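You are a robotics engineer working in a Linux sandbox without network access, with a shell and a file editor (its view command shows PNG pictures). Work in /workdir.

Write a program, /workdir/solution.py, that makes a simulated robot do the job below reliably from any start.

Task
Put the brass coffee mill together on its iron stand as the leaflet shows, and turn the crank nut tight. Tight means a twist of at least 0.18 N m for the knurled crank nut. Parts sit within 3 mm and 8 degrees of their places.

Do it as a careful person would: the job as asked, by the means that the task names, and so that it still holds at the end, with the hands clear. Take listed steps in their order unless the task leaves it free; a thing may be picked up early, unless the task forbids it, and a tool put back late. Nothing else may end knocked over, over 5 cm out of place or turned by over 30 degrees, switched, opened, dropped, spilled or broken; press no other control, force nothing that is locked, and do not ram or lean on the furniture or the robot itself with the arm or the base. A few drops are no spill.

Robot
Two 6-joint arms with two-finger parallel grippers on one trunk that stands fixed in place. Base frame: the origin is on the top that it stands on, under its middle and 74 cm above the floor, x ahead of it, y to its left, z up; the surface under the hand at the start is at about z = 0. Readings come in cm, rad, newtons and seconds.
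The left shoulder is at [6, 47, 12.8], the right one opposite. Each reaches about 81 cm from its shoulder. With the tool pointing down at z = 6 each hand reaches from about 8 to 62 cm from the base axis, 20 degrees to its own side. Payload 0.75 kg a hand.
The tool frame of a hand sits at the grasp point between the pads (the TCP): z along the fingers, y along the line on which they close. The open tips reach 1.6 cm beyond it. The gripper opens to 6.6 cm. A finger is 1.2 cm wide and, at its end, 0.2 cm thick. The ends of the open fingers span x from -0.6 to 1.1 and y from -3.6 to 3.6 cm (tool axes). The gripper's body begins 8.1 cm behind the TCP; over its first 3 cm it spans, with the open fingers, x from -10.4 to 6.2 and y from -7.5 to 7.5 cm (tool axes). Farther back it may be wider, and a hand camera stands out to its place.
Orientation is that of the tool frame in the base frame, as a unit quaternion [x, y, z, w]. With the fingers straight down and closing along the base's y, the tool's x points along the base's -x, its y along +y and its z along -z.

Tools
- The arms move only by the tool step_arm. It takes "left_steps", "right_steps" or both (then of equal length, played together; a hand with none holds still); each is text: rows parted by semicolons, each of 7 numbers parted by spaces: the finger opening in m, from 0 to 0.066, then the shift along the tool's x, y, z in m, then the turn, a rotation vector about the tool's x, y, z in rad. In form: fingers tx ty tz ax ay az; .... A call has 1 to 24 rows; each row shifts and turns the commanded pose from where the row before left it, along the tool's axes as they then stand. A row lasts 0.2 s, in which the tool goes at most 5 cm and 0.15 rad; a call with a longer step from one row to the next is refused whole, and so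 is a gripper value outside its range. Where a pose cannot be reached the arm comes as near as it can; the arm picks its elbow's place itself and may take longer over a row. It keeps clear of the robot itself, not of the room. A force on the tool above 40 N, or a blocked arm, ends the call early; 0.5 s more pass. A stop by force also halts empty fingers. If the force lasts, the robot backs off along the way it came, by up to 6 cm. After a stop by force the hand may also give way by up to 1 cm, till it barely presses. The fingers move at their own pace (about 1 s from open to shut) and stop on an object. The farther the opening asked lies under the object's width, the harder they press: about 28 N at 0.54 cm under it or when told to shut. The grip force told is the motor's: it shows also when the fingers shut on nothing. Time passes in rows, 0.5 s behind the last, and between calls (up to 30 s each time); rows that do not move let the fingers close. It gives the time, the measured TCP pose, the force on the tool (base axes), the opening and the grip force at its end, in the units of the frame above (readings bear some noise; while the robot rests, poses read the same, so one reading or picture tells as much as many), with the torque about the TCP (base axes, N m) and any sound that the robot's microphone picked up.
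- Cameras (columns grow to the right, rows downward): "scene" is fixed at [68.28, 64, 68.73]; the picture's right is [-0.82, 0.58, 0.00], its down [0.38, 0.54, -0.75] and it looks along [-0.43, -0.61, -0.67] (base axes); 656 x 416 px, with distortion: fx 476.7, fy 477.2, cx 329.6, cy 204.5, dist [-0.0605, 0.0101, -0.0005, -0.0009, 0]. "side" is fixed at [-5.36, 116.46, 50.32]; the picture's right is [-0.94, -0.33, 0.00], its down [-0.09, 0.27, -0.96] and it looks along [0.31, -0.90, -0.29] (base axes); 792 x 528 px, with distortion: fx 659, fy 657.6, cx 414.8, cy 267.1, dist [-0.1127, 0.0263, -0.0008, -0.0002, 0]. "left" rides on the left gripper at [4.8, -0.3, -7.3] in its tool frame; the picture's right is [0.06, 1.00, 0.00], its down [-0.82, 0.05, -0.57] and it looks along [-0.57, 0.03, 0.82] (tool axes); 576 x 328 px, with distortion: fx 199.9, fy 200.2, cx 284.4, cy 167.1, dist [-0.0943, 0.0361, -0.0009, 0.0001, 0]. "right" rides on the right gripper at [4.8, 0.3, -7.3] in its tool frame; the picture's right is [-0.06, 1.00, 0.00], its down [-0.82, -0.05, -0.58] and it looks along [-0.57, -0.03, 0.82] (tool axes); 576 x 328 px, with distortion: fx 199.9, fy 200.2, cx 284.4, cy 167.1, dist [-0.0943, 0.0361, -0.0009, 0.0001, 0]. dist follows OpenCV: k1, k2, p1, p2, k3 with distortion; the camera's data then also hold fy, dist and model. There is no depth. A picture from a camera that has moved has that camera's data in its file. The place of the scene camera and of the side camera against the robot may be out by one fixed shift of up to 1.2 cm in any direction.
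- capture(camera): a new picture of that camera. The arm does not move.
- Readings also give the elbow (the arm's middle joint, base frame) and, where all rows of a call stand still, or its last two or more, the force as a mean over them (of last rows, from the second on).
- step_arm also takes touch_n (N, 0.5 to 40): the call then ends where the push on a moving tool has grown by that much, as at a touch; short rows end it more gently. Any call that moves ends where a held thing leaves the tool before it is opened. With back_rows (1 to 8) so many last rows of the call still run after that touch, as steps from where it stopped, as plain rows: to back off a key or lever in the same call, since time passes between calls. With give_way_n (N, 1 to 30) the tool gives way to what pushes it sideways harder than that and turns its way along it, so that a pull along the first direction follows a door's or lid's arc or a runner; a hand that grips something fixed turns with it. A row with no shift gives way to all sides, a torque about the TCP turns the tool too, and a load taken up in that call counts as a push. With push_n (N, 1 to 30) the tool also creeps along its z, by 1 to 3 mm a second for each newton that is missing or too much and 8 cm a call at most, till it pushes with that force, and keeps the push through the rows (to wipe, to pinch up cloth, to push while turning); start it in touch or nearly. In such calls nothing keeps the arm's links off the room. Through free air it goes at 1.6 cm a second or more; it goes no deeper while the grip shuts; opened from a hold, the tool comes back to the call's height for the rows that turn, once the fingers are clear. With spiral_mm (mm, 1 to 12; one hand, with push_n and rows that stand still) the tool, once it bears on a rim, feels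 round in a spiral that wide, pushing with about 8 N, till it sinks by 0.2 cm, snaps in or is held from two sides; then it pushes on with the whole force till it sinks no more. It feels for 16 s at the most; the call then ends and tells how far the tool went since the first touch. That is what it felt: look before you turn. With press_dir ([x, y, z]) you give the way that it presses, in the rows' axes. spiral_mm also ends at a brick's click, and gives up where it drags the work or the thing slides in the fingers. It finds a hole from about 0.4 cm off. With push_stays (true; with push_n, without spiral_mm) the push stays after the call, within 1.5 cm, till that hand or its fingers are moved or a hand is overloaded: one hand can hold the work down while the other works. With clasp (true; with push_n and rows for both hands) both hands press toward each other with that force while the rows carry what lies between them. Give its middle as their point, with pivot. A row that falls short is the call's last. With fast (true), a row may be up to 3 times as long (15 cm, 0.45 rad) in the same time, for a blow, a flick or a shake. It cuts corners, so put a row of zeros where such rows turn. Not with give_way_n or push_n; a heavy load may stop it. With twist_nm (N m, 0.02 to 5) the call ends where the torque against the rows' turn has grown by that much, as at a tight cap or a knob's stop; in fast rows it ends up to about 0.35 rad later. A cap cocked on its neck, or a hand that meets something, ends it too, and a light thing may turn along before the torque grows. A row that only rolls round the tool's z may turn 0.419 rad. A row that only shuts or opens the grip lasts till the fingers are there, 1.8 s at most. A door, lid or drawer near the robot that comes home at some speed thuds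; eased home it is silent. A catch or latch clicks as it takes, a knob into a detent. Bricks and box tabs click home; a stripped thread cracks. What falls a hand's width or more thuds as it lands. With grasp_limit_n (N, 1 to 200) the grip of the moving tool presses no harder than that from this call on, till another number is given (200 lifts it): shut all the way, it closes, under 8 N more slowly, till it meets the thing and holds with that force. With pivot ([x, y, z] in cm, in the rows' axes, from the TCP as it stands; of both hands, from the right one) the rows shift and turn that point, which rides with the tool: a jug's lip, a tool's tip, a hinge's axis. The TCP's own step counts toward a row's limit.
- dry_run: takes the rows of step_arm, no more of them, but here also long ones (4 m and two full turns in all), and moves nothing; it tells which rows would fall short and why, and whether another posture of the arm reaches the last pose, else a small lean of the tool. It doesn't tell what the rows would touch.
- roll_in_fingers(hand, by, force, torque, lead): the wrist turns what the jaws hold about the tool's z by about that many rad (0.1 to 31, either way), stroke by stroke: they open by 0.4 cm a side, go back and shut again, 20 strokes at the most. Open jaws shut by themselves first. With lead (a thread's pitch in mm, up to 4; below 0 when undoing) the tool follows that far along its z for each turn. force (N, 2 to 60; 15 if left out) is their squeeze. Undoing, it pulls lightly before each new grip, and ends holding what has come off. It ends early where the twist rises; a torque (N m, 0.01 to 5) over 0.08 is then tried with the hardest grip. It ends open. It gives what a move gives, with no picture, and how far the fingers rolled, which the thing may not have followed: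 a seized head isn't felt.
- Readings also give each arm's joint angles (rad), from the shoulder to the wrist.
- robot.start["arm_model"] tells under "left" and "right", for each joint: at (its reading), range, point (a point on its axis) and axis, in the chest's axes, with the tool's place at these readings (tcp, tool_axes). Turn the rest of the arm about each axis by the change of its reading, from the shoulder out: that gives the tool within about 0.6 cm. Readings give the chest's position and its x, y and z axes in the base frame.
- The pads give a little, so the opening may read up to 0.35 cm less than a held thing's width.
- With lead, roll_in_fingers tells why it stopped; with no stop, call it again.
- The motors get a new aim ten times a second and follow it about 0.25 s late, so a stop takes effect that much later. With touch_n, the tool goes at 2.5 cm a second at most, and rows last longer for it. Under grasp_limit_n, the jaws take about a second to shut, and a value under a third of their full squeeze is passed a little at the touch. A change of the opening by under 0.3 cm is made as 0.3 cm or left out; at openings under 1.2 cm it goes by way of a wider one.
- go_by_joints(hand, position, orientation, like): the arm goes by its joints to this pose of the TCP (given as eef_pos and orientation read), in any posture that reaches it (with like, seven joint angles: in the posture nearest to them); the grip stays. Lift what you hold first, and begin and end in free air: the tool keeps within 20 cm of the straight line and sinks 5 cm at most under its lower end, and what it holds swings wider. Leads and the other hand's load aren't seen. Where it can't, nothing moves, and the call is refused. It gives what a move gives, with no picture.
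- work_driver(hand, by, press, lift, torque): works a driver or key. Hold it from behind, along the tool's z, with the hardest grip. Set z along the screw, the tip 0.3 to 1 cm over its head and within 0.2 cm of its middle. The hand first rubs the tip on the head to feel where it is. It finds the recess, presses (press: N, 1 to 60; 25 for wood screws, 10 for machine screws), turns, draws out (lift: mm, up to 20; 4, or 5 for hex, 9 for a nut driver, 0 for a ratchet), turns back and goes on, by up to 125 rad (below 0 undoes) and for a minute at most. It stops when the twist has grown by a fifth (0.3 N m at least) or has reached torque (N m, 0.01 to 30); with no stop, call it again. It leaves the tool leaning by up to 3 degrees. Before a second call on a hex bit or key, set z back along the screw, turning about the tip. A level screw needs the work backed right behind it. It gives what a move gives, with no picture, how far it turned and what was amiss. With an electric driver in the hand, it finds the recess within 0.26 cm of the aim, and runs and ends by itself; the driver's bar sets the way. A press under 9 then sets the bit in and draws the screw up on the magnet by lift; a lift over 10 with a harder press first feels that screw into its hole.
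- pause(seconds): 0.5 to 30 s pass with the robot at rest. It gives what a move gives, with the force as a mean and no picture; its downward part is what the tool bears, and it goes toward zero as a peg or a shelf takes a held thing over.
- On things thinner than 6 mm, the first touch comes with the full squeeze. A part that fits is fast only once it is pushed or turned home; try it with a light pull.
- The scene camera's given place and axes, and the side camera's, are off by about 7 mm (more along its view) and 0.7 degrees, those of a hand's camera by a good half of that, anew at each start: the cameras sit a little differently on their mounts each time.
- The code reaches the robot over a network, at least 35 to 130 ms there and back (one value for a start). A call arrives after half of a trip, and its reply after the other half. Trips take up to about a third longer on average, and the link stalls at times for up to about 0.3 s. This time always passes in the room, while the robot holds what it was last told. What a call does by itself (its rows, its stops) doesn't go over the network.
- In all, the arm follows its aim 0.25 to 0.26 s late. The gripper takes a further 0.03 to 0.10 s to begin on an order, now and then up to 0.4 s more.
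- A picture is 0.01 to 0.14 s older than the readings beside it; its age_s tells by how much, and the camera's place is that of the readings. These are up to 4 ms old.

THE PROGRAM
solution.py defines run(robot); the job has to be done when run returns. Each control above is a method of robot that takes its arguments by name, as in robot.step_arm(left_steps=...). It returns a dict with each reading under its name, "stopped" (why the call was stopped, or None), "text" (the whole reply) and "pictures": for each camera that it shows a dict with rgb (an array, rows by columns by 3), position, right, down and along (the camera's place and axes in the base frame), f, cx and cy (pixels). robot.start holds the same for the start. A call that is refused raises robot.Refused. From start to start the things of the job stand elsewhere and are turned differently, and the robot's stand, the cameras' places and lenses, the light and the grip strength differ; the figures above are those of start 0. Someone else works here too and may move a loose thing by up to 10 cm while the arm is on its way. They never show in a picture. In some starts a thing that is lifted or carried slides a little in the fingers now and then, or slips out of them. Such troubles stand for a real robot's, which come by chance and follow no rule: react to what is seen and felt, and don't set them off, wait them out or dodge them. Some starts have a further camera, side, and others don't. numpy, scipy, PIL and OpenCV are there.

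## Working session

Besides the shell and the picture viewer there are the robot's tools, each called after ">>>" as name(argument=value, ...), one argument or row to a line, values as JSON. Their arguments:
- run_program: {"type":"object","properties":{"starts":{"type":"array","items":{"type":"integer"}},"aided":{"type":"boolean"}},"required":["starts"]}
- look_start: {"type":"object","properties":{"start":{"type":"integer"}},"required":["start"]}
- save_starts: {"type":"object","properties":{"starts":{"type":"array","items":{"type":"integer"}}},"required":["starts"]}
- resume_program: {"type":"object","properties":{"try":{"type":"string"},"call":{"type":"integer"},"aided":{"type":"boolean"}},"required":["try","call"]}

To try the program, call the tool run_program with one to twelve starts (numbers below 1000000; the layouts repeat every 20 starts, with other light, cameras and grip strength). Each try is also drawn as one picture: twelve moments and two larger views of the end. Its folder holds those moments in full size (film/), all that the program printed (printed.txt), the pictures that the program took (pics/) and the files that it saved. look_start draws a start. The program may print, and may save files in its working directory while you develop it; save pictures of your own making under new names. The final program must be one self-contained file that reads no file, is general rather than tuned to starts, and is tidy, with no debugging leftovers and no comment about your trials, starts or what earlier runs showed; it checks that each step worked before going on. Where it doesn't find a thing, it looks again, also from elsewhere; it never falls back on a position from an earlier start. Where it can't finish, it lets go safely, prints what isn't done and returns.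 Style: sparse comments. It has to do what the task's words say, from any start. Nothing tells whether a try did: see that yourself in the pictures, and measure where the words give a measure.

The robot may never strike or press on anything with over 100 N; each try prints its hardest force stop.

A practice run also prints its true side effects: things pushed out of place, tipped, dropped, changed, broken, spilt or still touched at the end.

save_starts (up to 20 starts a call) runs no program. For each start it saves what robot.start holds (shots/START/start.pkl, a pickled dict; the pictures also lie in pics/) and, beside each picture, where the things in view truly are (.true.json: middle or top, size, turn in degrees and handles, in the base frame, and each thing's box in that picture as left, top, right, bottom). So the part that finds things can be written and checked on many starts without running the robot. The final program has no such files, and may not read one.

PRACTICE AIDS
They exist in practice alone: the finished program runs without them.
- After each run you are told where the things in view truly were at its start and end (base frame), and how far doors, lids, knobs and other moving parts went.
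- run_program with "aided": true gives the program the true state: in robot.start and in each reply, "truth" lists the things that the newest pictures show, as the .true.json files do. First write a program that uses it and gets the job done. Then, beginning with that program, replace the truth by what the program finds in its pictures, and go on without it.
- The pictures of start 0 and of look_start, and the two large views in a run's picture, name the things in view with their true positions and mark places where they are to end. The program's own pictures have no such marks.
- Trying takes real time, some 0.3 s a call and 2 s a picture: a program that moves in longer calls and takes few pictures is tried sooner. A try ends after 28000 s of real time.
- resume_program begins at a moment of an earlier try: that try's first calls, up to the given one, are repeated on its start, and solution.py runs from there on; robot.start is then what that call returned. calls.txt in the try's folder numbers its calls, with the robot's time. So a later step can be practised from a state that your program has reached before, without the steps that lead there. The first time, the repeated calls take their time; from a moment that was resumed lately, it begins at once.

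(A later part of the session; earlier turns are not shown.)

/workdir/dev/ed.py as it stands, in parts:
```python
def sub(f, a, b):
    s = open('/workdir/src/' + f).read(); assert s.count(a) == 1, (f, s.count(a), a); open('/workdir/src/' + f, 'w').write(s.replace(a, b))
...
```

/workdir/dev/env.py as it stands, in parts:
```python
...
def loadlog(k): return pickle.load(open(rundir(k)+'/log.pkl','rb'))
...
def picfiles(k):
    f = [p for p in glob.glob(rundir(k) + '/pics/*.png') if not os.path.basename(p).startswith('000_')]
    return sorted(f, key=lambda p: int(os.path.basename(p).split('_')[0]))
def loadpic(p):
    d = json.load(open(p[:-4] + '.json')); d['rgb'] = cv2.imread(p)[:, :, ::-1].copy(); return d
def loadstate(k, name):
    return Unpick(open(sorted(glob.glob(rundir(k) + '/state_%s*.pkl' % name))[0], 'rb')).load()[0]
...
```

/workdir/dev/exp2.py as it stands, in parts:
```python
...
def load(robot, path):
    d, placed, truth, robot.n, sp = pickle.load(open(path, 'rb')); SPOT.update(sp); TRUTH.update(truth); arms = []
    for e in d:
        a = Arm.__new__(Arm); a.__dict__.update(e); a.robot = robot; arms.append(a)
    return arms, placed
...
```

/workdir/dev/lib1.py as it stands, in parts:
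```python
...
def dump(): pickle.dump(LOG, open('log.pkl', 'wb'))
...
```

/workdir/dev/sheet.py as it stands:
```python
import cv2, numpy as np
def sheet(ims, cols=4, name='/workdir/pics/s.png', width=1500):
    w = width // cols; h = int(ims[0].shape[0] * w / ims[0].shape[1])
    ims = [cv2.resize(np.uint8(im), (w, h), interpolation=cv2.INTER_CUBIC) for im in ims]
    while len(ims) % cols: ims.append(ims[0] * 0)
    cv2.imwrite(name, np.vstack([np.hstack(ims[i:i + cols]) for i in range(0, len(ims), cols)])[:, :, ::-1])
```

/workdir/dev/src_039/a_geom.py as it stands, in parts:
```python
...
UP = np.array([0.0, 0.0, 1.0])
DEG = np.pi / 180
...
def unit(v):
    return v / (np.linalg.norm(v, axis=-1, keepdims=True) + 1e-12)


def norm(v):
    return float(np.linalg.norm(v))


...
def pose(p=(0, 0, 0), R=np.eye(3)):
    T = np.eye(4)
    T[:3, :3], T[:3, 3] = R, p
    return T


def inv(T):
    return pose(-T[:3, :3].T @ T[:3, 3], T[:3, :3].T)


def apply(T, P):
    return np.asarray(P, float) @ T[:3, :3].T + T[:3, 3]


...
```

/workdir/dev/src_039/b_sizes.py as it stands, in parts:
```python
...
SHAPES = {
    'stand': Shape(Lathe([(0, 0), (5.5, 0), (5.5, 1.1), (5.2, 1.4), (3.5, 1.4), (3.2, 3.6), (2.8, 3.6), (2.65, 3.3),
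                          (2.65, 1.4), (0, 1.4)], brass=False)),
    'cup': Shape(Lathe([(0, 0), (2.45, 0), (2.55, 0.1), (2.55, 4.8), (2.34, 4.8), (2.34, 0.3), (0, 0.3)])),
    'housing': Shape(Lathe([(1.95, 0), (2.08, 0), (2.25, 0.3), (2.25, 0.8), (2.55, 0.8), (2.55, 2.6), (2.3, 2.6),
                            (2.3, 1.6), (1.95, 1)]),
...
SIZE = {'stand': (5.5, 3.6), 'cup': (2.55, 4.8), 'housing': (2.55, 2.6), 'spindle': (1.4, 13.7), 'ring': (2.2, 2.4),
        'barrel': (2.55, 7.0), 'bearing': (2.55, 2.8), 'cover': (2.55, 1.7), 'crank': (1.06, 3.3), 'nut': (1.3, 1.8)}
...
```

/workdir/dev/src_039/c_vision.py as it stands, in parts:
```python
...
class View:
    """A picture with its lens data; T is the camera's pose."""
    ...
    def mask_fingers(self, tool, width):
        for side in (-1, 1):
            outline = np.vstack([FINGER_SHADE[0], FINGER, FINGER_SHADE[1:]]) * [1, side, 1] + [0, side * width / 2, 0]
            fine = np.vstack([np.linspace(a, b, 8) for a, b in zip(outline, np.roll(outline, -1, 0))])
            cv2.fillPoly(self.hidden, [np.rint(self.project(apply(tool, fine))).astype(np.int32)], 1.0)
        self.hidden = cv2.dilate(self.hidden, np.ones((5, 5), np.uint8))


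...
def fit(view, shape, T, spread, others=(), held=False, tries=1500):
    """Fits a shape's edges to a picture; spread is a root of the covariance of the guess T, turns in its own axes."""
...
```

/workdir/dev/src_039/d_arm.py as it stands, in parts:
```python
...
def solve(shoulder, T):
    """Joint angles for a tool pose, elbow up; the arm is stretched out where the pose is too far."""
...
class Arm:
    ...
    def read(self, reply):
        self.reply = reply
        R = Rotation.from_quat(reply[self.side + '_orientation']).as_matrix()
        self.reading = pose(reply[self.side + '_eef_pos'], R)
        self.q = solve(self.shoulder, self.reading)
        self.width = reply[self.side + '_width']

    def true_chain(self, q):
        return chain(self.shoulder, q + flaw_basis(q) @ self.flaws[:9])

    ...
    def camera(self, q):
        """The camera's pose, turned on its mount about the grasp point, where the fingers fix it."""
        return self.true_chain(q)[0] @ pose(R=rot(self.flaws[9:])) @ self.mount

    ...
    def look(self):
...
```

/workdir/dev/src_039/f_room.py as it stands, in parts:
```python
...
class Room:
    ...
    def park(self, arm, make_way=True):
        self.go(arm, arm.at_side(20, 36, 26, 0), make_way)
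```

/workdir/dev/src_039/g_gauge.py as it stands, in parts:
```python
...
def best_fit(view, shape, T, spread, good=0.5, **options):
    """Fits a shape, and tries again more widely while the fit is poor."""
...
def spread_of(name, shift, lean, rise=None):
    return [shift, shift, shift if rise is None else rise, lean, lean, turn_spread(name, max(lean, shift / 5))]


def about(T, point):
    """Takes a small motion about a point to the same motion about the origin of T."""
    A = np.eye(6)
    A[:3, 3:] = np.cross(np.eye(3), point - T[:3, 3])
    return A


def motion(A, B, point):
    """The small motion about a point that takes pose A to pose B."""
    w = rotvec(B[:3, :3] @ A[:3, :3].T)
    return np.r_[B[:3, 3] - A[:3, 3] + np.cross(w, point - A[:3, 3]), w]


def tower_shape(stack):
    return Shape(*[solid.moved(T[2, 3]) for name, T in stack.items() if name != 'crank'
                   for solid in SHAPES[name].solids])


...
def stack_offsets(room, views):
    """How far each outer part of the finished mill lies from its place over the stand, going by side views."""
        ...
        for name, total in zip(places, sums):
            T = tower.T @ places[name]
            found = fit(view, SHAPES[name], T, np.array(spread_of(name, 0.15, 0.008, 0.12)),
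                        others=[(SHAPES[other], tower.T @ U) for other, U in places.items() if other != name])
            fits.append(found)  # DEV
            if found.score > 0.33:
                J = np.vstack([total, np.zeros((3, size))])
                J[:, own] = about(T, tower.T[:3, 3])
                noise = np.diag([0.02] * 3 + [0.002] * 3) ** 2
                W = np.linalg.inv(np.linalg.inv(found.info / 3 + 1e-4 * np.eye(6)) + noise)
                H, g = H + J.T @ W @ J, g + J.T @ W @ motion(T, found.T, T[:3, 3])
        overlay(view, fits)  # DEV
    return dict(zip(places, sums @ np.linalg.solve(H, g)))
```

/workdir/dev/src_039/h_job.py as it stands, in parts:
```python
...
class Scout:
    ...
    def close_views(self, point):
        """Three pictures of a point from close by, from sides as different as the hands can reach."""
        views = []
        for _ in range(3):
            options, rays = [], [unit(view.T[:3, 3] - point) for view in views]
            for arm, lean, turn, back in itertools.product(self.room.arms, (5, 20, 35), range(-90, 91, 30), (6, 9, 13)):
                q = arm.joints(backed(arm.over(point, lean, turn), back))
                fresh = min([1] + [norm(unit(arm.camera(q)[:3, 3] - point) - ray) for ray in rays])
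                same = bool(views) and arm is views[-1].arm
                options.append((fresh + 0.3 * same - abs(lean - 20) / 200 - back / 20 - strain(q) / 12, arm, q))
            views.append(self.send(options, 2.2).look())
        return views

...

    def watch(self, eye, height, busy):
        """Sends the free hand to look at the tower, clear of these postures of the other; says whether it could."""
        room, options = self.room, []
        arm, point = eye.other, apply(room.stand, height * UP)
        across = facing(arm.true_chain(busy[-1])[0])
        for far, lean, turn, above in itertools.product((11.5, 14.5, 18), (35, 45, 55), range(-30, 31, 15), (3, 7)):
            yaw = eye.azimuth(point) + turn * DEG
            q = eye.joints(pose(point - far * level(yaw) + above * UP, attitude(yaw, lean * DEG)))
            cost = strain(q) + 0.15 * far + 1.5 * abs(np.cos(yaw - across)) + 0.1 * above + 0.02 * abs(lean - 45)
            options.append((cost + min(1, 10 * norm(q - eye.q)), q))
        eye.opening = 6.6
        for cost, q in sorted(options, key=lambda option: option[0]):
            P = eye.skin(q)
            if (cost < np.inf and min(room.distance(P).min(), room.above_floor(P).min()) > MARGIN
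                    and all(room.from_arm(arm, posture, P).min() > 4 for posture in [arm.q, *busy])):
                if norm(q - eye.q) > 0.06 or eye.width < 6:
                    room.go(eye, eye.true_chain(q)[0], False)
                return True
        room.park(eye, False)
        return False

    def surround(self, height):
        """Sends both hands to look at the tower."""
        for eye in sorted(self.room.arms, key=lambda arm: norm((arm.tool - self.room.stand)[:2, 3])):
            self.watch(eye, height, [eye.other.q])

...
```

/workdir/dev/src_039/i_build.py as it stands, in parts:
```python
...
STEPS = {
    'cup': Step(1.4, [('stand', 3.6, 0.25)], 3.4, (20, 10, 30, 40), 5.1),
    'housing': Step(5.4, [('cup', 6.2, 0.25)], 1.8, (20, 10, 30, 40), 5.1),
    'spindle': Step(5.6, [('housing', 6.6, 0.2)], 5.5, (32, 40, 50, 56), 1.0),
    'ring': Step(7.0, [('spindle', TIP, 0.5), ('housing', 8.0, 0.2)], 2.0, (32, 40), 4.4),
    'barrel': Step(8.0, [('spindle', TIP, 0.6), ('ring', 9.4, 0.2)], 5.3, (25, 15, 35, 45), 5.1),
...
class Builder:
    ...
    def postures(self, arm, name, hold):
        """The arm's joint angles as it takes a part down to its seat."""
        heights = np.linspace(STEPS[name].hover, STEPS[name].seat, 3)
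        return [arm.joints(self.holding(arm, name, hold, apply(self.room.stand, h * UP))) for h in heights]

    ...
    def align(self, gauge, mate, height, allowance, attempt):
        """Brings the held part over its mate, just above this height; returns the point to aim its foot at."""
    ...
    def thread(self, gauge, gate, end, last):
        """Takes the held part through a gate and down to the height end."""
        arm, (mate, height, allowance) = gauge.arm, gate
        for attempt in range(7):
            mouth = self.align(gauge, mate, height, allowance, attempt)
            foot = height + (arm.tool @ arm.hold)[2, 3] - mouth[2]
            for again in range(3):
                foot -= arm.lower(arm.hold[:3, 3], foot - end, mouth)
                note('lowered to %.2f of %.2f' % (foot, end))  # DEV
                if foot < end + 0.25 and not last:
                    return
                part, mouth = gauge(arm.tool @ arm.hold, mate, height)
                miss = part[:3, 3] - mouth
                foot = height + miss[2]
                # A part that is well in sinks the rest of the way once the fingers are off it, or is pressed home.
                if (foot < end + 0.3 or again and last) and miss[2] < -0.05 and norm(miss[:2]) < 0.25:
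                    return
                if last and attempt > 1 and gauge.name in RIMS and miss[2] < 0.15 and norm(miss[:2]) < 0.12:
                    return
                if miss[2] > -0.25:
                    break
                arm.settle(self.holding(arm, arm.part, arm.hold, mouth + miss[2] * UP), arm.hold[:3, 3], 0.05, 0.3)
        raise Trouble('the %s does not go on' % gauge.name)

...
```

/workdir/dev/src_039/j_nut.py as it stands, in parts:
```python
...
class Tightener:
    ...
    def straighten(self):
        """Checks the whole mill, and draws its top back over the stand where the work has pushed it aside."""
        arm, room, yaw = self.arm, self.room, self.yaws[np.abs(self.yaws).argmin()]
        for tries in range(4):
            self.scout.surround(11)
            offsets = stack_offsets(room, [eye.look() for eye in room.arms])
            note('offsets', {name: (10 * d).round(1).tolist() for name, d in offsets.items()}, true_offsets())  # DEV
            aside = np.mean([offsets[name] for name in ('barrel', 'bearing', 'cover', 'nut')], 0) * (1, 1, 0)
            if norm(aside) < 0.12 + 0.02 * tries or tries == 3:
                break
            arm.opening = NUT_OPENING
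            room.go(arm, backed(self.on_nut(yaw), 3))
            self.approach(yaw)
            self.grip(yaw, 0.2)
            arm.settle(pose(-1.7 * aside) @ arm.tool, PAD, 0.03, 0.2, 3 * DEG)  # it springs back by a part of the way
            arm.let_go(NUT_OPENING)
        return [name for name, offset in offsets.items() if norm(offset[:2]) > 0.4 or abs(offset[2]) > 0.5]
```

```bash
cd /workdir && cat src/d_arm.py | sed -n 1,275p
```

```text
# ---------------------------------------------------------------- arm

UPPER, FORE, HAND, KINK = 30.594, 30.0, 19.97, 0.1974
Q_LOW = np.array([-2.9, -1.6, 0.5, -2.0, 0.3, -2.9])
Q_HIGH = np.array([2.9, 1.17, 2.75, 2.0, 2.12, 2.9])
SLACK = np.array([5, 9, 7, 1.5, 1, 2.5]) * 1e-3  # how far friction lets each joint trail
# Doubt about the joints' zeros, their sag under gravity and the turn of the camera on its mount.
FLAW_SD = np.array([0.02, 0.02, 0.025, 0.05, 0.04, 0.05, 0.02, 0.02, 0.015, 0.008, 0.008, 0.008])


def chain(shoulder, q):
    """The tool's pose, and a point and the direction of each joint's axis."""
    A = rot_z(q[0])
    F = A @ rot_y(q[1] + q[2])
    G = F @ rot_z(q[3])
    R = G @ rot_y(q[4]) @ rot_z(q[5])
    elbow = shoulder + A @ rot_y(q[1] + KINK)[:, 2] * UPPER
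    wrist = elbow + F[:, 2] * FORE
    return (pose(wrist + R[:, 2] * HAND, R), np.array([shoulder, shoulder, elbow, wrist, wrist, wrist]),
            np.array([UP, A[:, 1], A[:, 1], F[:, 2], G[:, 1], R[:, 2]]))


def solve(shoulder, T):
    """Joint angles for a tool pose, elbow up; the arm is stretched out where the pose is too far."""
    w = T[:3, 3] - T[:3, 2] * HAND - shoulder
    d = np.clip(norm(w), 2.0, UPPER + FORE)
    turn, slope = np.arctan2(w[1], w[0]), np.arctan2(np.hypot(w[0], w[1]), w[2])
    a = slope - np.arccos(min(1, (UPPER ** 2 + d * d - FORE ** 2) / (2 * UPPER * d)))
    b = slope + np.arccos(min(1, (FORE ** 2 + d * d - UPPER ** 2) / (2 * FORE * d)))
    M = (rot_z(turn) @ rot_y(b)).T @ T[:3, :3]
    return np.array([turn, a - KINK, b - a + KINK, np.arctan2(M[1, 2], M[0, 2]),
                     np.arccos(np.clip(M[2, 2], -1, 1)), np.arctan2(M[2, 1], -M[2, 0])])


def flaw_basis(q):
    """How the joints' true angles depend on the arm's flaws."""
    B = np.eye(6, 9)
    B[1, 6] = (UPPER * np.sin(q[1] + KINK) + FORE * np.sin(q[1] + q[2])) / 50
    B[2, 7] = np.sin(q[1] + q[2])
    B[4, 8] = np.sin(q[1] + q[2] + q[4])
    return B


def strain(q):
    """How awkward a posture is; infinite beyond the joints' ranges."""
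    if ((q < Q_LOW) | (q > Q_HIGH)).any():
        return np.inf
    return (10 * max(0, 0.8 - q[2]) + 6 * max(0, 0.55 - q[4]) + 6 * max(0, q[4] - 1.95) + 6 * max(0, q[2] - 2.5)
            + 0.6 * q[3] ** 2 + 0.3 * q[5] ** 2)


class Arm:
    def __init__(self, robot, side):
        self.robot, self.side, self.other = robot, side, None
        self.part, self.hold, self.grip_width = None, None, 0.0
        start = robot.start
        self.shoulder = np.array(start['arm_model'][side]['point'][1]) + start['chest position']
        self.flaws = np.zeros(12)
        self.read(start)
        self.aim, self.lag, self.way = self.q.copy(), np.zeros(6), np.zeros(6)
        self.opening = min(self.width, 6.6)
        self.view = View(start['pictures'][side])
        self.mount = self.given_mount = inv(self.reading) @ self.view.T

    def read(self, reply):
        self.reply = reply
        R = Rotation.from_quat(reply[self.side + '_orientation']).as_matrix()
        self.reading = pose(reply[self.side + '_eef_pos'], R)
        self.q = solve(self.shoulder, self.reading)
        self.width = reply[self.side + '_width']

    def true_chain(self, q):
        return chain(self.shoulder, q + flaw_basis(q) @ self.flaws[:9])

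    @property
    def tool(self):
        return self.true_chain(self.q)[0]

    def camera(self, q):
        """The camera's pose, turned on its mount about the grasp point, where the fingers fix it."""
        return self.true_chain(q)[0] @ pose(R=rot(self.flaws[9:])) @ self.mount

    def jacobian(self, q, point):
        _, points, axes = self.true_chain(q)
        return np.vstack([np.cross(axes, point - points).T, axes.T])

    def joints(self, T):
        true = solve(self.shoulder, T)
        q = true - flaw_basis(true) @ self.flaws[:9]
        return true - flaw_basis(q) @ self.flaws[:9]

    def nearest(self, T):
        """Joint angles for this pose, drawn in towards the shoulder as far as the reach demands."""
        inward = -level(self.azimuth(T[:3, 3]))
        for k in range(40):
            q = self.joints(pose(inward * k * 0.5) @ T)
            if q[2] > 0.65:
                break
        return np.clip(q, Q_LOW + 0.02, Q_HIGH - 0.02)

    def azimuth(self, point):
        return float(np.arctan2(point[1] - self.shoulder[1], point[0] - self.shoulder[0]))

    def over(self, point, lean, turn=0.0):
        return pose(point, attitude(self.azimuth(point) + turn * DEG, lean * DEG))

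    def at_side(self, x, y, z, lean):
        return self.over(np.array([x, y * np.sign(self.shoulder[1]), z]), lean)

    @property
    def shape(self):
        return gripper(round(self.width if self.part else self.opening, 1))

    def skin(self, q):
        """Points on the hand, on what it holds and under the forearm."""
        T, joints, _ = self.true_chain(q)
        held = [apply(T @ self.hold, BULK[self.part].skin)] if self.part else []
        return np.vstack([apply(T, self.shape.skin), np.linspace(joints[2], joints[3], 8) - 4 * UP, *held])

    def play(self, aims, **options):
        """Sends the arm through these joint aims, one row each; says whether it ran through."""
        rows = []
        for aim in aims:
            a, b = (chain(self.shoulder, q)[0] for q in (self.aim, aim))
            step = inv(a) @ b
            turn = rotvec(step[:3, :3])
            n = int(max(norm(step[:3, 3]) / 4.8, norm(turn) / 0.145) / (3 if options.get('fast') else 1)) + 1
            for i in range(n):
                rows.append(np.r_[self.opening / 100, rot(-turn * i / n) @ step[:3, 3] / n / 100, turn / n])
            self.aim = np.array(aim)
        for k in range(0, len(rows), 24):
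            text = '; '.join(' '.join('%.7f' % v for v in row) for row in rows[k:k + 24])
            before = self.tool
            self.read(self.robot.step_arm(**{self.side + '_steps': text}, **options))
            self.other.read(self.reply)
            self.other.lag = self.other.aim - self.other.q
            if self.reply['stopped']:
                self.resync()
                self.other.resync()
            if self.part and self.width < self.grip_width - 0.7:
                name, self.part = self.part, None
                raise Lost(name, (before[:3, 3] + self.tool[:3, 3]) / 2, True)
            if self.reply['stopped']:
                return False
        return True

    def resync(self):
        self.aim, self.lag, self.way = self.q.copy(), np.zeros(6), np.zeros(6)

    def follow(self, path, **options):
        """Moves through these joint angles, leading each joint by as much as it trails."""
        aims, last = [], self.q
        for q in path:
            way = np.where(np.abs(q - last) > 6e-4, np.sign(q - last), self.way)
            self.lag = self.lag + (way - self.way) * SLACK
            self.way, last = way, q
            aims.append(q + self.lag)
        if not self.play(aims, **options):
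            return False
        if np.abs(self.aim - self.q - self.lag).max() > 0.07:
            self.play([self.q + self.lag])
            self.resync()
            return False
        self.lag = self.aim - self.q
        return True

    def ease(self, lag):
        """Takes the strain off an arm that is held up; lag is how it trailed when it was free."""
        self.lag = lag
        self.follow([self.q])

    def line(self, T, step=2.0):
        """Joint angles along the straight way to T."""
        now = self.tool
        d = np.r_[T[:3, 3] - now[:3, 3], rotvec(T[:3, :3] @ now[:3, :3].T)]
        n = int(max(norm(d[:3]) / step, norm(d[3:]) / (0.04 * step))) + 1
        return [self.joints(nudged(now, d * (i + 1) / n)) for i in range(n)]

    def wrist_step(self, q, point, shift):
        """The change of the light wrist joints that shifts a point of the tool sideways."""
        J = self.jacobian(q, apply(self.true_chain(q)[0], point))[[0, 1, 5], 3:]
        return np.r_[0, 0, 0, np.linalg.solve(J.T @ J + 1e-3 * np.eye(3), J.T @ np.r_[shift[:2], 0])]

    def settle(self, T, point, within, height, askew=1.5 * DEG):
        """Brings a point of the tool to where it lies in the pose T. Joints stick and slip, so it gets less strict."""
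        if np.abs(self.lag).max() > 0.07:
            self.resync()
        lag = self.lag
        for slack in np.linspace(1, 2.5, 12):
            if np.abs(self.lag - lag)[:5].max() > 0.05:
                return self.ease(lag)
            now = self.tool
            miss = apply(T, point) - apply(now, point)
            skew = norm(rotvec(T[:3, :3] @ now[:3, :3].T))
            if abs(miss[2]) > height * slack or norm(miss[:2]) > 0.4 or skew > askew * slack:
                self.follow(self.line(T, min(1.5, 0.1 + norm(miss) / 2.5 + 5 * skew)))
            elif norm(miss[:2]) > within * slack:
                self.follow([self.q + self.wrist_step(self.q, point, 0.9 * miss)])
            else:
                break

    def lower(self, point, depth, mouth=None):
        """Takes a point of the tool down, this deep or until it is held up; returns how deep it got.

        It passes the mouth of an opening by the shoulder alone, since every joint that moves adds scatter."""
        top, gone, owed, lag = apply(self.tool, point), 0.0, -0.6, self.lag
        line = top if mouth is None else mouth
        while gone < depth - 0.08 and owed < 0.7:
            here = apply(self.tool, point)
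            step = np.clip(depth - gone, 0.15, 1.4 if 1.0 < gone < depth - 1.6 else 0.35)
            if mouth is not None and here[2] > mouth[2] - 0.25:
                arc = self.jacobian(self.q, here)[:3, 1]
                if here[2] > mouth[2] + 0.15:
                    shift = mouth + arc * (here[2] - mouth[2]) / arc[2] - here
                    self.settle(pose(shift) @ self.tool, point, 0.04, 0.5)
                    lag = self.lag
                q = self.q + [0, -step / arc[2], 0, 0, 0, 0]
            else:
                q = self.joints(raised(self.tool, -step))
                q = q + self.wrist_step(q, point, 0.8 * (line - here))
            before = top[2] - apply(self.tool, point)[2]
            free = self.follow([(self.q + q) / 2, q])
            gone = top[2] - apply(self.tool, point)[2]
            if not free:
                return gone
            owed += step - (gone - before)
            if gone - before > 0.7 * step:
                owed, lag = 0.0, self.lag
        if owed > 0.3:
            self.ease(lag)
        return gone

    def push(self, force):
        """Presses straight down for a moment and comes up again."""
        clear = self.tool[2, 3] + 0.5
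        before = self.tool  # DEV
        self.play([self.aim] * 10, push_n=force, press_dir=(self.reading[:3, :3].T @ -UP).tolist())
        for rise in (force / 7 + 1, 2, 2, 0):
            note('push', (self.tool - before)[:3, 3], self.reply[self.side + '_contact_force'])  # DEV
            self.resync()
            if rise and self.tool[2, 3] < clear:
                self.play([self.nearest(raised(self.tool, rise * share)) for share in (0.33, 0.67, 1)])

    @property
    def twist(self):
        """The torque that the last joint puts into a clockwise turn, its own friction included."""
        return -float(np.dot(self.reply[self.side + '_wrist_torque'], self.reading[:3, 2]))

    def jaws(self, opening, **options):
        self.opening = float(np.clip(opening, 0, 6.6))
        return self.play([self.aim], **options)

    def let_go(self, opening):
        self.part = None
        self.jaws(opening)
        self.follow([self.nearest(backed(self.tool, d)) for d in (1, 2, 3, 4)])

    def back_off(self):
        if self.opening < 6.6:
            self.let_go(self.opening if self.opening or self.width < 0.5 else self.width + 1.6)

    def look(self):
        view = View(self.robot.capture(camera=self.side)['pictures'][self.side])
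        q = solve(self.shoulder, view.T @ inv(self.given_mount))
        self.q, self.lag = q, self.lag + self.q - q
        view.arm, view.q, view.T = self, q.copy(), self.camera(q)
        view.mask_fingers(self.tool, self.width)
        self.view = view
        return view

    def find_mount(self, views):
        for view in views:
            view.T = self.mount
        self.mount = pose(-find_fingers(views, self.width)) @ self.mount
```

```bash
cd /workdir && cat > dev/so1.py <<'EOF'
import sys; sys.path.insert(0, '/workdir/dev')
from env import *
import re
out = []
for d in sorted(glob.glob('runs/038_*') + glob.glob('runs/034_*')):
    k = d[5:]
    txt = open(d + ('/notes.txt' if os.path.exists(d + '/notes.txt') else '/printed.txt')).read()
    L = loadlog(k); job = loadstate(k, 'check'); room = job.room
    for m in re.finditer(r"\[(\d+)\] offsets", txt):
        n = int(m.group(1)); idx = [i for i, e in enumerate(L) if e['call'] <= n][-2:]
        item = dict(run=k, call=n, truth=L[idx[-1]]['truth'], views=[], stack=room.stack, stand=room.stand)
        for i in idx:
            e = L[i]; v = View(loadpic(picfiles(k)[i - len(L)])); v.T = e['T']
            v.hidden = np.unpackbits(e['hidden'])[:v.hidden.size].reshape(v.hidden.shape).astype(np.float32)
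            places = {name: pose(T[2, 3] * UP) for name, T in room.stack.items() if name not in ('spindle', 'ring', 'crank')}
            tower = best_fit(v, tower_shape(room.stack), room.stand, spread_of('stand', 0.5, 0.01, 0.25), 0.42)
            fits = {}
            for name in places:
                T = tower.T @ places[name]
                f = fit(v, SHAPES[name], T, np.array(spread_of(name, 0.15, 0.008, 0.12)), others=[(SHAPES[o], tower.T @ U) for o, U in places.items() if o != name])
                fits[name] = (f.T, f.info, f.score)
            item['views'].append(dict(T=v.T, tower=(tower.T, tower.info, tower.score), fits=fits, pic=picfiles(k)[i - len(L)], cam=e['cam']))
        out.append(item)
pickle.dump(out, open('dev/so.pkl', 'wb')); print(len(out))
EOF
time python3 dev/so1.py
```

```text
Traceback (most recent call last):
  File "/workdir/dev/so1.py", line 13, in <module>
    e = L[i]; v = View(loadpic(picfiles(k)[i - len(L)])); v.T = e['T']
                                                                ~^^^^^
KeyError: 'T'

real	0m0.717s
user	0m0.484s
sys	0m0.104s
```

```bash
cd /workdir && python3 - <<'EOF'
s = open('dev/so1.py').read()
s = s.replace("""v = View(loadpic(picfiles(k)[i - len(L)])); v.T = e['T']
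            v.hidden = np.unpackbits(e['hidden'])[:v.hidden.size].reshape(v.hidden.shape).astype(np.float32)
""", """v = View(loadpic(picfiles(k)[i - len(L)])); arm = room.arms[e['cam'] == 'right']
            q = solve(arm.shoulder, v.T @ inv(arm.given_mount)); v.T = arm.camera(q); v.mask_fingers(arm.true_chain(q)[0], 6.6)
""")
open('dev/so1.py', 'w').write(s)
EOF
time python3 dev/so1.py
cat > dev/so2.py <<'EOF'
import sys; sys.path.insert(0, '/workdir/dev')
from env import *
D = pickle.load(open('dev/so.pkl', 'rb'))
names = ['stand', 'cup', 'housing', 'barrel', 'bearing', 'cover', 'nut']
# residual of each part's fit, across the view, relative to the stand's fit and the truth
rows = []
for it in D:
    t = {n: np.array(it['truth'][n]['centre']) - it['truth']['stand']['centre'] for n in names}
    for v in it['views']:
        S = v['fits']['stand'][0]; ray = S[:3, 3] - v['T'][:3, 3]; ray[2] = 0; far = norm(ray); ray = unit(ray); side = np.cross(UP, ray)
        r = []
        for n in names[1:]:
            T = v['fits'][n][0]; mid = apply(T, SIZE[n][1] / 2 * UP) - S[:3, 3]
            e = 10 * (mid - t[n]); r.append((e @ side, e @ ray))
        rows.append(r)
        print(it['run'].ljust(13), v['cam'][0], 'az %4.0f far %.0f h %.0f' % (np.arctan2(ray[1], ray[0]) / DEG, far, v['T'][2, 3]), 'tilt', (np.array([v['tower'][0][:3, 2] @ side, v['tower'][0][:3, 2] @ ray]) / DEG).round(1), 'side', np.array(r)[:, 0].round(1), 'along', np.array(r)[:, 1].round(1), (100 * np.array([v['fits'][n][2] for n in names])).astype(int))
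rows = np.array(rows); print(rows.mean(0).T, rows.std(0).T)
EOF
python3 dev/so2.py | awk 'NR<=30 || NR>76'
```

```text
39
034_start20   l az  -44 far 19 h 18 tilt [-1.  0.] side [ 0.   0.2 -0.2 -0.  -0.2 -0. ] along [-1.1 -0.5 -0.4 -0.5 -1.9  0.6] [71 65 59 58 50 43 45]
034_start20   r az   43 far 19 h 18 tilt [-0.1 -0.6] side [-0.1 -0.3 -0.8 -0.6 -0.4 -0.2] along [-0.1  0.4 -1.3  0.3 -0.5  0.9] [76 67 58 67 62 53 53]
034_start20   l az  -44 far 19 h 18 tilt [-0.6  0.2] side [ 0.3  0.2 -0.4 -0.4  0.4 -0.7] along [-0.8 -0.5 -1.3 -1.4 -2.1  0.7] [73 62 57 57 47 44 37]
034_start20   r az   43 far 19 h 19 tilt [-0.2 -0.3] side [-0.2 -0.   0.2  0.6 -0.1 -0.4] along [ 0.7 -2.2 -0.6  1.2  0.5  0.8] [76 67 52 71 65 51 59]
034_start20   l az  -44 far 19 h 18 tilt [-0.5  0. ] side [ 0.5  0.3 -0.3 -0.8 -0.3 -0.6] along [-0.9 -0.6 -1.4 -1.3 -1.7  0.1] [72 65 60 57 46 45 38]
034_start20   r az   43 far 19 h 19 tilt [-0.2 -0.3] side [-0.1  0.1  0.3 -0.2 -0.8 -0.4] along [ 0.2 -2.  -0.4 -0.9 -0.9  0.4] [77 65 57 74 65 52 56]
034_start20   l az  -44 far 19 h 18 tilt [-0.5 -0. ] side [ 0.5 -0.2 -0.1 -0.7 -0.1 -0.4] along [-1.1 -1.6 -1.7 -1.3 -2.1 -0.4] [72 63 57 57 51 47 36]
034_start20   r az   43 far 19 h 19 tilt [-0.1 -0.3] side [-0.   0.7  0.5 -0.1 -0.4 -0.3] along [ 0.5 -2.8 -0.2 -0.2 -0.6  1.2] [76 65 52 72 62 52 52]
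034_start22   l az  -62 far 19 h 19 tilt [0.1 0. ] side [ 0.3 -0.2 -0.3  0.2 -0.1 -0.5] along [-0.8 -0.2  0.   1.5  0.7  1.4] [72 64 58 58 51 50 52]
034_start22   r az   39 far 21 h 19 tilt [ 1.4 -0.1] side [0.3 1.  1.6 1.7 1.9 2.7] along [ 0.1 -2.3 -3.2 -0.6 -1.8 -0.7] [74 64 68 75 59 56 66]
034_start22   l az  -62 far 19 h 18 tilt [0.1 0.6] side [-0.6  0.  -0.6  0.4  0.  -0.2] along [-0.1 -0.4  1.1  1.  -0.1  2.2] [73 65 60 60 54 50 44]
034_start22   r az   40 far 21 h 19 tilt [ 0.6 -0.1] side [0.5 1.2 0.8 1.3 1.9 2.3] along [-0.9 -2.9 -3.4 -0.5 -1.2  0. ] [74 70 58 73 64 51 60]
034_start23   l az  -47 far 19 h 18 tilt [-1.  -0.1] side [-0.4 -1.  -2.  -2.1 -2.  -3.1] along [-1.2 -0.7 -1.9 -2.2 -2.4 -1.9] [73 69 66 57 58 56 52]
034_start23   r az   44 far 21 h 19 tilt [-0.6  0.3] side [ 0.5 -0.4 -0.1  0.2 -0.6  0.3] along [-0.9 -0.3 -0.5  0.4  0.7  1.3] [69 49 43 62 49 35 49]
034_start23   l az  -48 far 19 h 18 tilt [-0.6 -0.1] side [-1.1 -0.8 -1.2 -1.8 -1.7 -2.4] along [ 0.  -1.  -1.9 -2.  -3.1 -1.4] [72 71 66 60 53 47 52]
034_start23   r az   44 far 20 h 20 tilt [-0.5  0.5] side [ 0.  -0.2  0.1 -0.5  0.1 -0.2] along [-3.3  0.1  0.5  0.6  0.6  1.3] [69 47 41 63 47 37 50]
034_start23   l az  -48 far 19 h 18 tilt [-0.6 -0.1] side [-1.  -0.7 -1.5 -1.4 -2.  -2.8] along [ 0.  -1.1 -1.5 -1.8 -2.6 -0.4] [73 70 67 59 57 54 52]
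034_start23   r az   44 far 20 h 19 tilt [-0.4  0.6] side [ 0.1 -0.1 -0.3 -0.1 -0.1 -0.5] along [-3.2  0.  -0.3  1.   0.4  0.9] [70 49 47 63 46 37 48]
034_start27   l az  -47 far 20 h 19 tilt [ 0.  -0.9] side [0.7 1.1 0.8 0.9 1.2 0.5] along [-1.9 -2.5 -1.3 -1.  -3.1 -2.3] [68 51 53 53 43 42 40]
034_start27   r az   39 far 19 h 18 tilt [0.  0.1] side [0.3 0.5 0.4 0.5 1.1 1. ] along [ 0.   0.7 -0.1  0.3 -0.4  1.1] [72 56 45 64 51 48 44]
034_start30   l az  -38 far 20 h 19 tilt [-0.7 -0.2] side [ 0.2 -0.6 -0.2 -0.7 -0.7 -0.9] along [-0.4 -0.2 -1.5  0.4 -1.7 -0.3] [76 68 65 68 65 58 63]
034_start30   r az   63 far 20 h 18 tilt [ 0.2 -0.1] side [ 0.  -0.1  0.1 -0.4  0.2  0.4] along [-0.3 -0.5  0.2  0.2 -0.1  0.4] [69 58 50 52 52 40 57]
034_start30   l az  -39 far 20 h 18 tilt [-0.6 -0.2] side [ 0.3 -0.3 -1.2 -0.5 -0.3 -0.7] along [-0.2 -0.5 -1.3 -0.6 -1.8 -0.3] [75 72 65 65 57 57 63]
034_start30   r az   48 far 20 h 19 tilt [0.1 0.1] side [-0.  -0.2  0.  -0.5  0.6  0.3] along [ 0.   0.1 -1.1 -0.   1.   1.3] [71 52 49 61 50 39 51]
034_start30   l az  -39 far 20 h 18 tilt [-0.5 -0.1] side [ 0.  -0.1 -0.9 -0.7 -0.8 -1.1] along [-0.6  0.3 -0.9 -1.4 -0.9  1. ] [77 66 68 68 60 59 60]
034_start30   r az   48 far 20 h 19 tilt [ 0.1 -0. ] side [ 0.7 -0.   0.1  0.6 -0.1 -0.1] along [-0.5  0.  -0.8 -0.4  2.3  0.8] [71 59 50 62 52 48 53]
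034_start31   l az  -75 far 21 h 18 tilt [0.2 0.2] side [-0.8  0.4 -0.3 -0.7 -1.5 -1.1] along [ 0.8  0.7 -1.2  0.8  0.2  1.8] [77 70 65 55 59 55 56]
034_start31   r az   77 far 20 h 19 tilt [-0.4  0.2] side [ 0.3 -0.6 -0.2 -1.   0.3 -0.5] along [-2.  -1.9 -2.4 -1.2 -2.2 -0.2] [73 63 54 58 44 45 51]
034_start33   l az  -45 far 20 h 19 tilt [-1.   0.1] side [ 0.5 -0.5 -0.4 -0.8 -1.  -1. ] along [-0.8 -1.4 -1.7  0.3 -2.7 -0.4] [75 71 62 65 53 53 52]
034_start33   r az   40 far 20 h 19 tilt [-0.1 -0.7] side [0.2 0.8 0.6 0.3 1.3 0.8] along [ 0.2 -0.1 -1.4 -0.2 -1.7 -0.5] [76 70 68 67 65 63 68]
038_start9    l az  -44 far 19 h 18 tilt [-0.3  0.4] side [ 0.3 -0.2 -0.8 -0.7 -0.9 -1.1] along [-0.5 -1.  -0.8 -0.3 -1.6  0. ] [73 68 62 58 56 54 45]
038_start9    r az   57 far 18 h 18 tilt [0.3 0.3] side [0.6 1.  1.5 2.2 1.7 2.8] along [ 0.4 -0.  -0.2  0.7 -0.1  0.9] [70 52 48 51 44 41 39]
[[ 0.09  0.03 -0.19 -0.15 -0.18 -0.29]
 [-0.51 -0.53 -1.08 -0.25 -1.01  0.38]] [[0.45 0.57 0.77 1.02 1.07 1.25]
 [0.81 1.03 0.85 1.12 1.11 1.  ]]
real	0m21.264s
user	0m19.439s
sys	0m1.196s
```

```bash
cd /workdir && cat > dev/so3.py <<'EOF'
import sys; sys.path.insert(0, '/workdir/dev')
from env import *
D = pickle.load(open('dev/so.pkl', 'rb'))
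def solve_(it, along=0.0, roll=0.007, pitch=0.007, base=0.02, turn=0.002, step=0.2, div=3, stand_turn=None):
    places = {name: pose(T[2, 3] * UP) for name, T in it['stack'].items() if name not in ('spindle', 'ring', 'crank')}
    views = it['views']
    size = 3 * len(places) + 6 * len(views)
    H, g = np.eye(size) / step ** 2, np.zeros(size)
    sums = np.kron(np.tri(len(places), size // 3), np.eye(3)).reshape(-1, 3, size)
    sums[:, :, :3] = 0
    for k, v in enumerate(views):
        tT = v['tower'][0]
        own = size - 6 * (k + 1) + np.arange(6)
        h = unit((tT[:3, 3] - v['T'][:3, 3]) * (1, 1, 0)); s = np.cross(UP, h)
        Wr = np.outer(h, h) / roll ** 2 + np.outer(s, s) / pitch ** 2 + np.outer(UP, UP) / 0.007 ** 2
        H[own[:3], own[:3]] = 1.0; H[np.ix_(own[3:], own[3:])] = Wr
        g[own[3:]] = Wr @ np.cross(tT[:3, 2], UP)
        for name, total in zip(places, sums):
            T = tT @ places[name]; fT, info, score = v['fits'][name]
            if score > 0.33:
                J = np.vstack([total, np.zeros((3, size))]); J[:, own] = about(T, tT[:3, 3])
                noise = np.diag([base] * 3 + [turn if name != 'stand' or stand_turn is None else stand_turn] * 3) ** 2
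                ray = apply(T, SIZE[name][1] / 2 * UP) - v['T'][:3, 3]
                noise[:3, :3] += along ** 2 * np.outer(ray, ray)
                W = np.linalg.inv(np.linalg.inv(info / div + 1e-4 * np.eye(6)) + noise)
                H, g = H + J.T @ W @ J, g + J.T @ W @ motion(T, fT, T[:3, 3])
    return dict(zip(places, sums @ np.linalg.solve(H, g)))
top = ('barrel', 'bearing', 'cover', 'nut')
def test(**o):
    E, Z = [], []
    for it in D:
        off = solve_(it, **o); t = {n: np.array(it['truth'][n]['centre']) - it['truth']['stand']['centre'] for n in off}
        E.append([10 * (off[n][:2] - t[n][:2]) for n in ('cup', 'housing') + top]); Z.append([10 * off[n][2] for n in off])
    E = np.array(E); m = E[:, 2:].mean(1)
    print(str(o).ljust(70), 'top', m.mean(0), m.std(0), 'rms %.2f max %.2f' % (np.sqrt((m ** 2).sum(1).mean()), np.linalg.norm(m, axis=1).max()), 'hous', E[:, 1].mean(0), E[:, 1].std(0), 'zmax %.1f' % np.abs(Z).max())
if __name__ == '__main__':
    test()
    for a in (0.005, 0.012, 0.03, 0.1): test(along=a)
    for r in (0.002, 0.004, 0.012): test(along=0.012, roll=r); test(along=0.012, roll=r, pitch=r)
    for p in (0.003, 0.02, 0.1): test(along=0.012, pitch=p); test(pitch=p)
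    for t in (0.001, 0.005, 0.02): test(along=0.012, turn=t); test(along=0.012, turn=t, stand_turn=0.002)
    for s in (0.08, 0.12): test(along=0.012, step=s)
EOF
python3 dev/so3.py
```

```text
{}                                                                     top [-0.55  0.02] [0.39 0.63] rms 0.92 max 2.04 hous [-0.29 -0.05] [0.42 1.01] zmax 3.7
{'along': 0.005}                                                       top [-0.45  0.03] [0.39 0.62] rms 0.86 max 1.96 hous [-0.24 -0.04] [0.41 0.99] zmax 3.6
{'along': 0.012}                                                       top [-0.35  0.03] [0.4  0.63] rms 0.83 max 1.90 hous [-0.18 -0.03] [0.41 0.97] zmax 3.5
{'along': 0.03}                                                        top [-0.3   0.01] [0.41 0.65] rms 0.83 max 1.88 hous [-0.16 -0.03] [0.42 0.95] zmax 3.5
{'along': 0.1}                                                         top [-0.29  0.  ] [0.42 0.67] rms 0.84 max 1.97 hous [-0.15 -0.03] [0.42 0.94] zmax 3.6
{'along': 0.012, 'roll': 0.002}                                        top [-0.69 -0.2 ] [0.5  0.74] rms 1.15 max 2.04 hous [-0.34 -0.12] [0.45 0.91] zmax 3.6
{'along': 0.012, 'roll': 0.002, 'pitch': 0.002}                        top [-0.69 -0.18] [0.5  0.71] rms 1.12 max 1.95 hous [-0.34 -0.1 ] [0.45 0.94] zmax 3.6
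{'along': 0.012, 'roll': 0.004}                                        top [-0.54 -0.09] [0.43 0.62] rms 0.93 max 1.86 hous [-0.27 -0.08] [0.43 0.93] zmax 3.5
{'along': 0.012, 'roll': 0.004, 'pitch': 0.004}                        top [-0.53 -0.08] [0.42 0.63] rms 0.93 max 1.95 hous [-0.27 -0.07] [0.43 0.96] zmax 3.6
{'along': 0.012, 'roll': 0.012}                                        top [-0.2   0.11] [0.45 0.74] rms 0.89 max 2.43 hous [-0.11  0.  ] [0.41 1.01] zmax 3.5
{'along': 0.012, 'roll': 0.012, 'pitch': 0.012}                        top [-0.21  0.11] [0.45 0.66] rms 0.84 max 1.80 hous [-0.12 -0.  ] [0.41 0.98] zmax 3.5
{'along': 0.012, 'pitch': 0.003}                                       top [-0.34  0.04] [0.4  0.73] rms 0.90 max 2.52 hous [-0.18 -0.02] [0.42 1.02] zmax 3.5
{'pitch': 0.003}                                                       top [-0.54  0.04] [0.38 0.74] rms 0.99 max 2.43 hous [-0.29 -0.04] [0.42 1.06] zmax 3.6
{'along': 0.012, 'pitch': 0.02}                                        top [-0.37  0.01] [0.41 0.57] rms 0.79 max 1.77 hous [-0.19 -0.04] [0.41 0.93] zmax 3.5
{'pitch': 0.02}                                                        top [-0.57  0.  ] [0.4  0.57] rms 0.90 max 1.76 hous [-0.3  -0.06] [0.42 0.97] zmax 3.6
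{'along': 0.012, 'pitch': 0.1}                                         top [-0.37  0.01] [0.41 0.57] rms 0.79 max 1.78 hous [-0.19 -0.04] [0.41 0.92] zmax 3.4
{'pitch': 0.1}                                                         top [-0.57 -0.  ] [0.4  0.56] rms 0.90 max 1.77 hous [-0.3  -0.07] [0.42 0.96] zmax 3.6
{'along': 0.012, 'turn': 0.001}                                        top [-0.34  0.03] [0.4  0.63] rms 0.82 max 1.89 hous [-0.18 -0.03] [0.41 0.97] zmax 3.5
{'along': 0.012, 'turn': 0.001, 'stand_turn': 0.002}                   top [-0.35  0.03] [0.4  0.63] rms 0.82 max 1.89 hous [-0.18 -0.03] [0.41 0.97] zmax 3.5
{'along': 0.012, 'turn': 0.005}                                        top [-0.37  0.02] [0.41 0.63] rms 0.84 max 1.99 hous [-0.19 -0.02] [0.42 0.96] zmax 3.5
{'along': 0.012, 'turn': 0.005, 'stand_turn': 0.002}                   top [-0.36  0.02] [0.4  0.63] rms 0.83 max 1.95 hous [-0.19 -0.02] [0.41 0.96] zmax 3.5
{'along': 0.012, 'turn': 0.02}                                         top [-0.5   0.01] [0.43 0.63] rms 0.91 max 2.31 hous [-0.24  0.05] [0.43 0.83] zmax 3.5
{'along': 0.012, 'turn': 0.02, 'stand_turn': 0.002}                    top [-0.43  0.01] [0.4  0.59] rms 0.84 max 2.02 hous [-0.2   0.05] [0.41 0.84] zmax 3.3
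{'along': 0.012, 'step': 0.08}                                         top [-0.24  0.1 ] [0.46 0.64] rms 0.83 max 1.77 hous [-0.13  0.22] [0.42 0.86] zmax 2.6
{'along': 0.012, 'step': 0.12}                                         top [-0.3   0.05] [0.42 0.63] rms 0.82 max 1.83 hous [-0.15  0.07] [0.41 0.92] zmax 3.1
```

```bash
cd /workdir && cat src/f_room.py | sed -n 60,150p; cat dev/ed.py; cat src/e_map.py | sed -n 1,20p
```

```text
        """A pose that was seen too deep in the board or the table, drawn back towards the camera."""
        sunk = max(0, -self.above_floor(T[None, :3, 3])[0] - 0.05)
        ray = eye - T[:3, 3]
        return pose(ray * sunk / ray[2]) @ T

    def distance(self, P, without=()):
        """How far points are from the leaflet, the camera pole, the spindle's holder and the parts."""
        x, y, z = apply(inv(self.board), P).T
        d = np.minimum(outside(0.891 * (16 - x) + 0.454 * z, np.abs(y) - 25, z - 26.5), POLE.distance(np.eye(4), P))
        if self.holder is not None:
            d = np.minimum(d, HOLDER.distance(self.holder, P))
        for name, T in self.things().items():
            low = P[:, 2] < T[2, 3] + SIZE[name][1] + 6
            if name not in without and low.any():
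                d[low] = np.minimum(d[low], BULK[name].distance(T, P[low]))
        return d

    def from_arm(self, arm, q, P):
        T, joints, _ = arm.true_chain(q)
        d = np.min([np.linalg.norm(P - c, axis=1) for c in np.linspace(joints[2], joints[3], 7)], 0) - 4.5
        near = np.linalg.norm(P - apply(T, (0, 0, -10)), axis=1) < 21
        if near.any():
            d[near] = np.minimum(d[near], arm.shape.distance(T, P[near]))
            if arm.part:
                d[near] = np.minimum(d[near], BULK[arm.part].distance(T @ arm.hold, P[near]))
        return d

    def clearance(self, arm, path):
        """The room that an arm has at each posture of a path."""
        P, other = np.vstack([arm.skin(q) for q in path]), arm.other
        d = np.min([self.distance(P), self.above_floor(P), self.from_arm(other, other.q, P) - 1], 0)
        return d.reshape(len(path), -1).min(1)

    def route(self, arm, goal, pulls):
        """The best of a number of ways to a posture, each by two points in the air, and how much room it lacks.

        pulls tell how the hand may draw back while it rises: how far, on what bearing, and first (1) or last (2)."""
        def travel(a, b):
            return np.linalg.norm(arm.skin(a)[::20] - arm.skin(b)[::20], axis=1).max()

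        def between(a, b):
            return list(np.linspace(a, b, int(travel(a, b) / 2.4) + 2)[1:])

        def crowding(path):
            return 6 * (np.maximum(MARGIN - self.clearance(arm, path), 0) ** 2).sum()

        def ways_out(q):
            T = arm.true_chain(q)[0]
            yield 0.0, [q]
            for lift, (pull, bearing, delay) in itertools.product((4, 9, 15, 22), pulls):
                shares, back = np.linspace(0, 1, int(np.hypot(lift, pull) / 2.2) + 2)[1:], -level(q[0] + bearing * DEG)
                path = [q] + [arm.nearest(pose(s ** (3 - delay) * lift * UP + s ** delay * pull * back) @ T)
                              for s in shares]
                yield np.hypot(lift, pull) + crowding(path[1:]), path

        ways = [(a + b + travel(out[-1], back[-1]), out, back)
                for (a, out), (b, back) in itertools.product(ways_out(arm.q), ways_out(goal))]
        best = (np.inf, None)
        for cost, out, back in sorted(ways, key=lambda way: way[0]):
            if cost < best[0]:
                middle = between(out[-1], back[-1])
                best = min(best, (cost + crowding(middle), out[1:] + middle + back[-2::-1]), key=lambda way: way[0])
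        room = self.clearance(arm, [arm.q] + best[1])
        return best[1], min(room[0], room[-1], 1.5) - room.min(), room.min()

    def free_way(self, arm, goal):
        usual = [(0, 0, 2), (12, 0, 2)]
        for pulls in (usual, usual + list(itertools.product((6, 12), range(-120, 121, 40), (1, 2)))):
            path, lack, room = self.route(arm, goal, pulls)
            if lack < 0.25:
                return path
        return path if lack < 0.5 or room > 0.3 else None

    def go(self, arm, T, make_way=True):
        """Takes a hand to a pose, or as near as it reaches; the other hand makes way if it has to."""
        goal = arm.nearest(T) if strain(arm.joints(T)) == np.inf else arm.joints(T)
        path = self.free_way(arm, goal)
        if path is None and make_way:
            self.park(arm.other, False)
            path = self.free_way(arm, goal)
        if path is None:
            raise Trouble('there is no free way for the %s hand' % arm.side)
        if not arm.follow(path) and (arm.reply['stopped'] or norm((arm.tool - arm.true_chain(goal)[0])[:3, 3]) > 2):
            raise Trouble('the %s hand was stopped on its way' % arm.side)

    def park(self, arm, make_way=True):
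        self.go(arm, arm.at_side(20, 36, 26, 0), make_way)


def sub(f, a, b):
    s = open('/workdir/src/' + f).read(); assert s.count(a) == 1, (f, s.count(a), a); open('/workdir/src/' + f, 'w').write(s.replace(a, b))
def between(f, a, b, new):
    """replaces from the start of a up to the start of b (None: the end)"""
    s = open('/workdir/src/' + f).read(); assert s.count(a) == 1, (f, s.count(a), a); i = s.index(a); j = len(s) if b is None else s.index(b, i)
    open('/workdir/src/' + f, 'w').write(s[:i] + new + s[j:])
# ---------------------------------------------------------------- map

def footprint(name, T):
    """Discs (x, y, radius) that cover a part as seen from above."""
    radius, height = SIZE[name]
    if name == 'crank':
        ends = (0, 0, 0), (7.27, 0, 0)
    else:
        ends = (min(radius, height / 2) * UP, max(height - radius, height / 2) * UP)
    return np.c_[apply(T, np.linspace(*ends, 6))[:, :2], np.full(6, radius)]


def gap(a, b):
    return float((np.linalg.norm(a[:, None, :2] - b[:, :2], axis=2) - a[:, 2:] - b[:, 2]).min())


class Spot:
    """Where a part rests, with the sightings that say so."""

    def __init__(self, name, T, sightings=(), support=1.0):
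```

```bash
cd /workdir && python3 - <<'EOF'
import sys; sys.path.insert(0, 'dev')
from ed import *
sub('h_job.py', '''    def watch(self, eye, height, busy):
        """Sends the free hand to look at the tower, clear of these postures of the other; says whether it could."""
''', '''    def watch(self, eye, height, busy, anew=False):
        """Sends the free hand to look at the tower, clear of these postures of the other; anew, from elsewhere."""
''')
sub('h_job.py', '''            options.append((cost + min(1, 10 * norm(q - eye.q)), q))
''', '''            moved = norm((eye.camera(q) - eye.camera(eye.q))[:2, 3])
            options.append((cost + (0.5 * max(0, 8 - moved) if anew else min(1, 10 * norm(q - eye.q))), q))
''')
sub('h_job.py', '''                return True
        room.park(eye, False)
        return False

    def surround(self, height):''', '''                return
        room.park(eye, False)

    def surround(self, height, anew=False):''')
sub('h_job.py', "self.watch(eye, height, [eye.other.q])", "self.watch(eye, height, [eye.other.q], anew)")
sub('i_build.py', '''        for attempt in range(7):
            mouth = self.align(''', '''        for attempt in range(7):
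            if attempt == 3:
                self.scout.watch(arm.other, STEPS[arm.part].watch_height, self.postures(arm, arm.part, arm.hold), True)
                gauge.doubt = 0.5
            mouth = self.align(''')
sub('g_gauge.py', '''                noise = np.diag([0.02] * 3 + [0.002] * 3) ** 2
                W = np''', '''                noise, ray = np.diag([0.02] * 3 + [0.002] * 3) ** 2, (T - view.T)[:3, 3]
                noise[:3, :3] += 0.012 ** 2 * np.outer(ray, ray)
                W = np''')
sub('j_nut.py', '''            self.scout.surround(11)
            offsets = stack_offsets(room, [eye.look() for eye in room.arms])
''', '''            views = []
            for anew in (False, True):
                self.scout.surround(11, anew)
                views += [eye.look() for eye in room.arms]
            offsets = stack_offsets(room, views)
''')
sub('j_nut.py', "if norm(aside) < 0.12 + 0.02 * tries or tries == 3:", "if norm(aside) < 0.09 + 0.02 * tries or tries == 3:")
EOF
grep -n "watch(" src/*.py; ./final.sh; ./mk.sh dev/devlib.py
```

```text
src/h_job.py:146:    def watch(self, eye, height, busy, anew=False):
src/h_job.py:170:            self.watch(eye, height, [eye.other.q], anew)
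src/i_build.py:137:            self.scout.watch(arm.other, STEPS[name].watch_height, busy)
src/i_build.py:222:                self.scout.watch(arm.other, STEPS[arm.part].watch_height, self.postures(arm, arm.part, arm.hold), True)
src/i_build.py:249:        self.scout.watch(arm.other, step.watch_height, self.postures(arm, name, arm.hold))
undefined []
2085 lines
```

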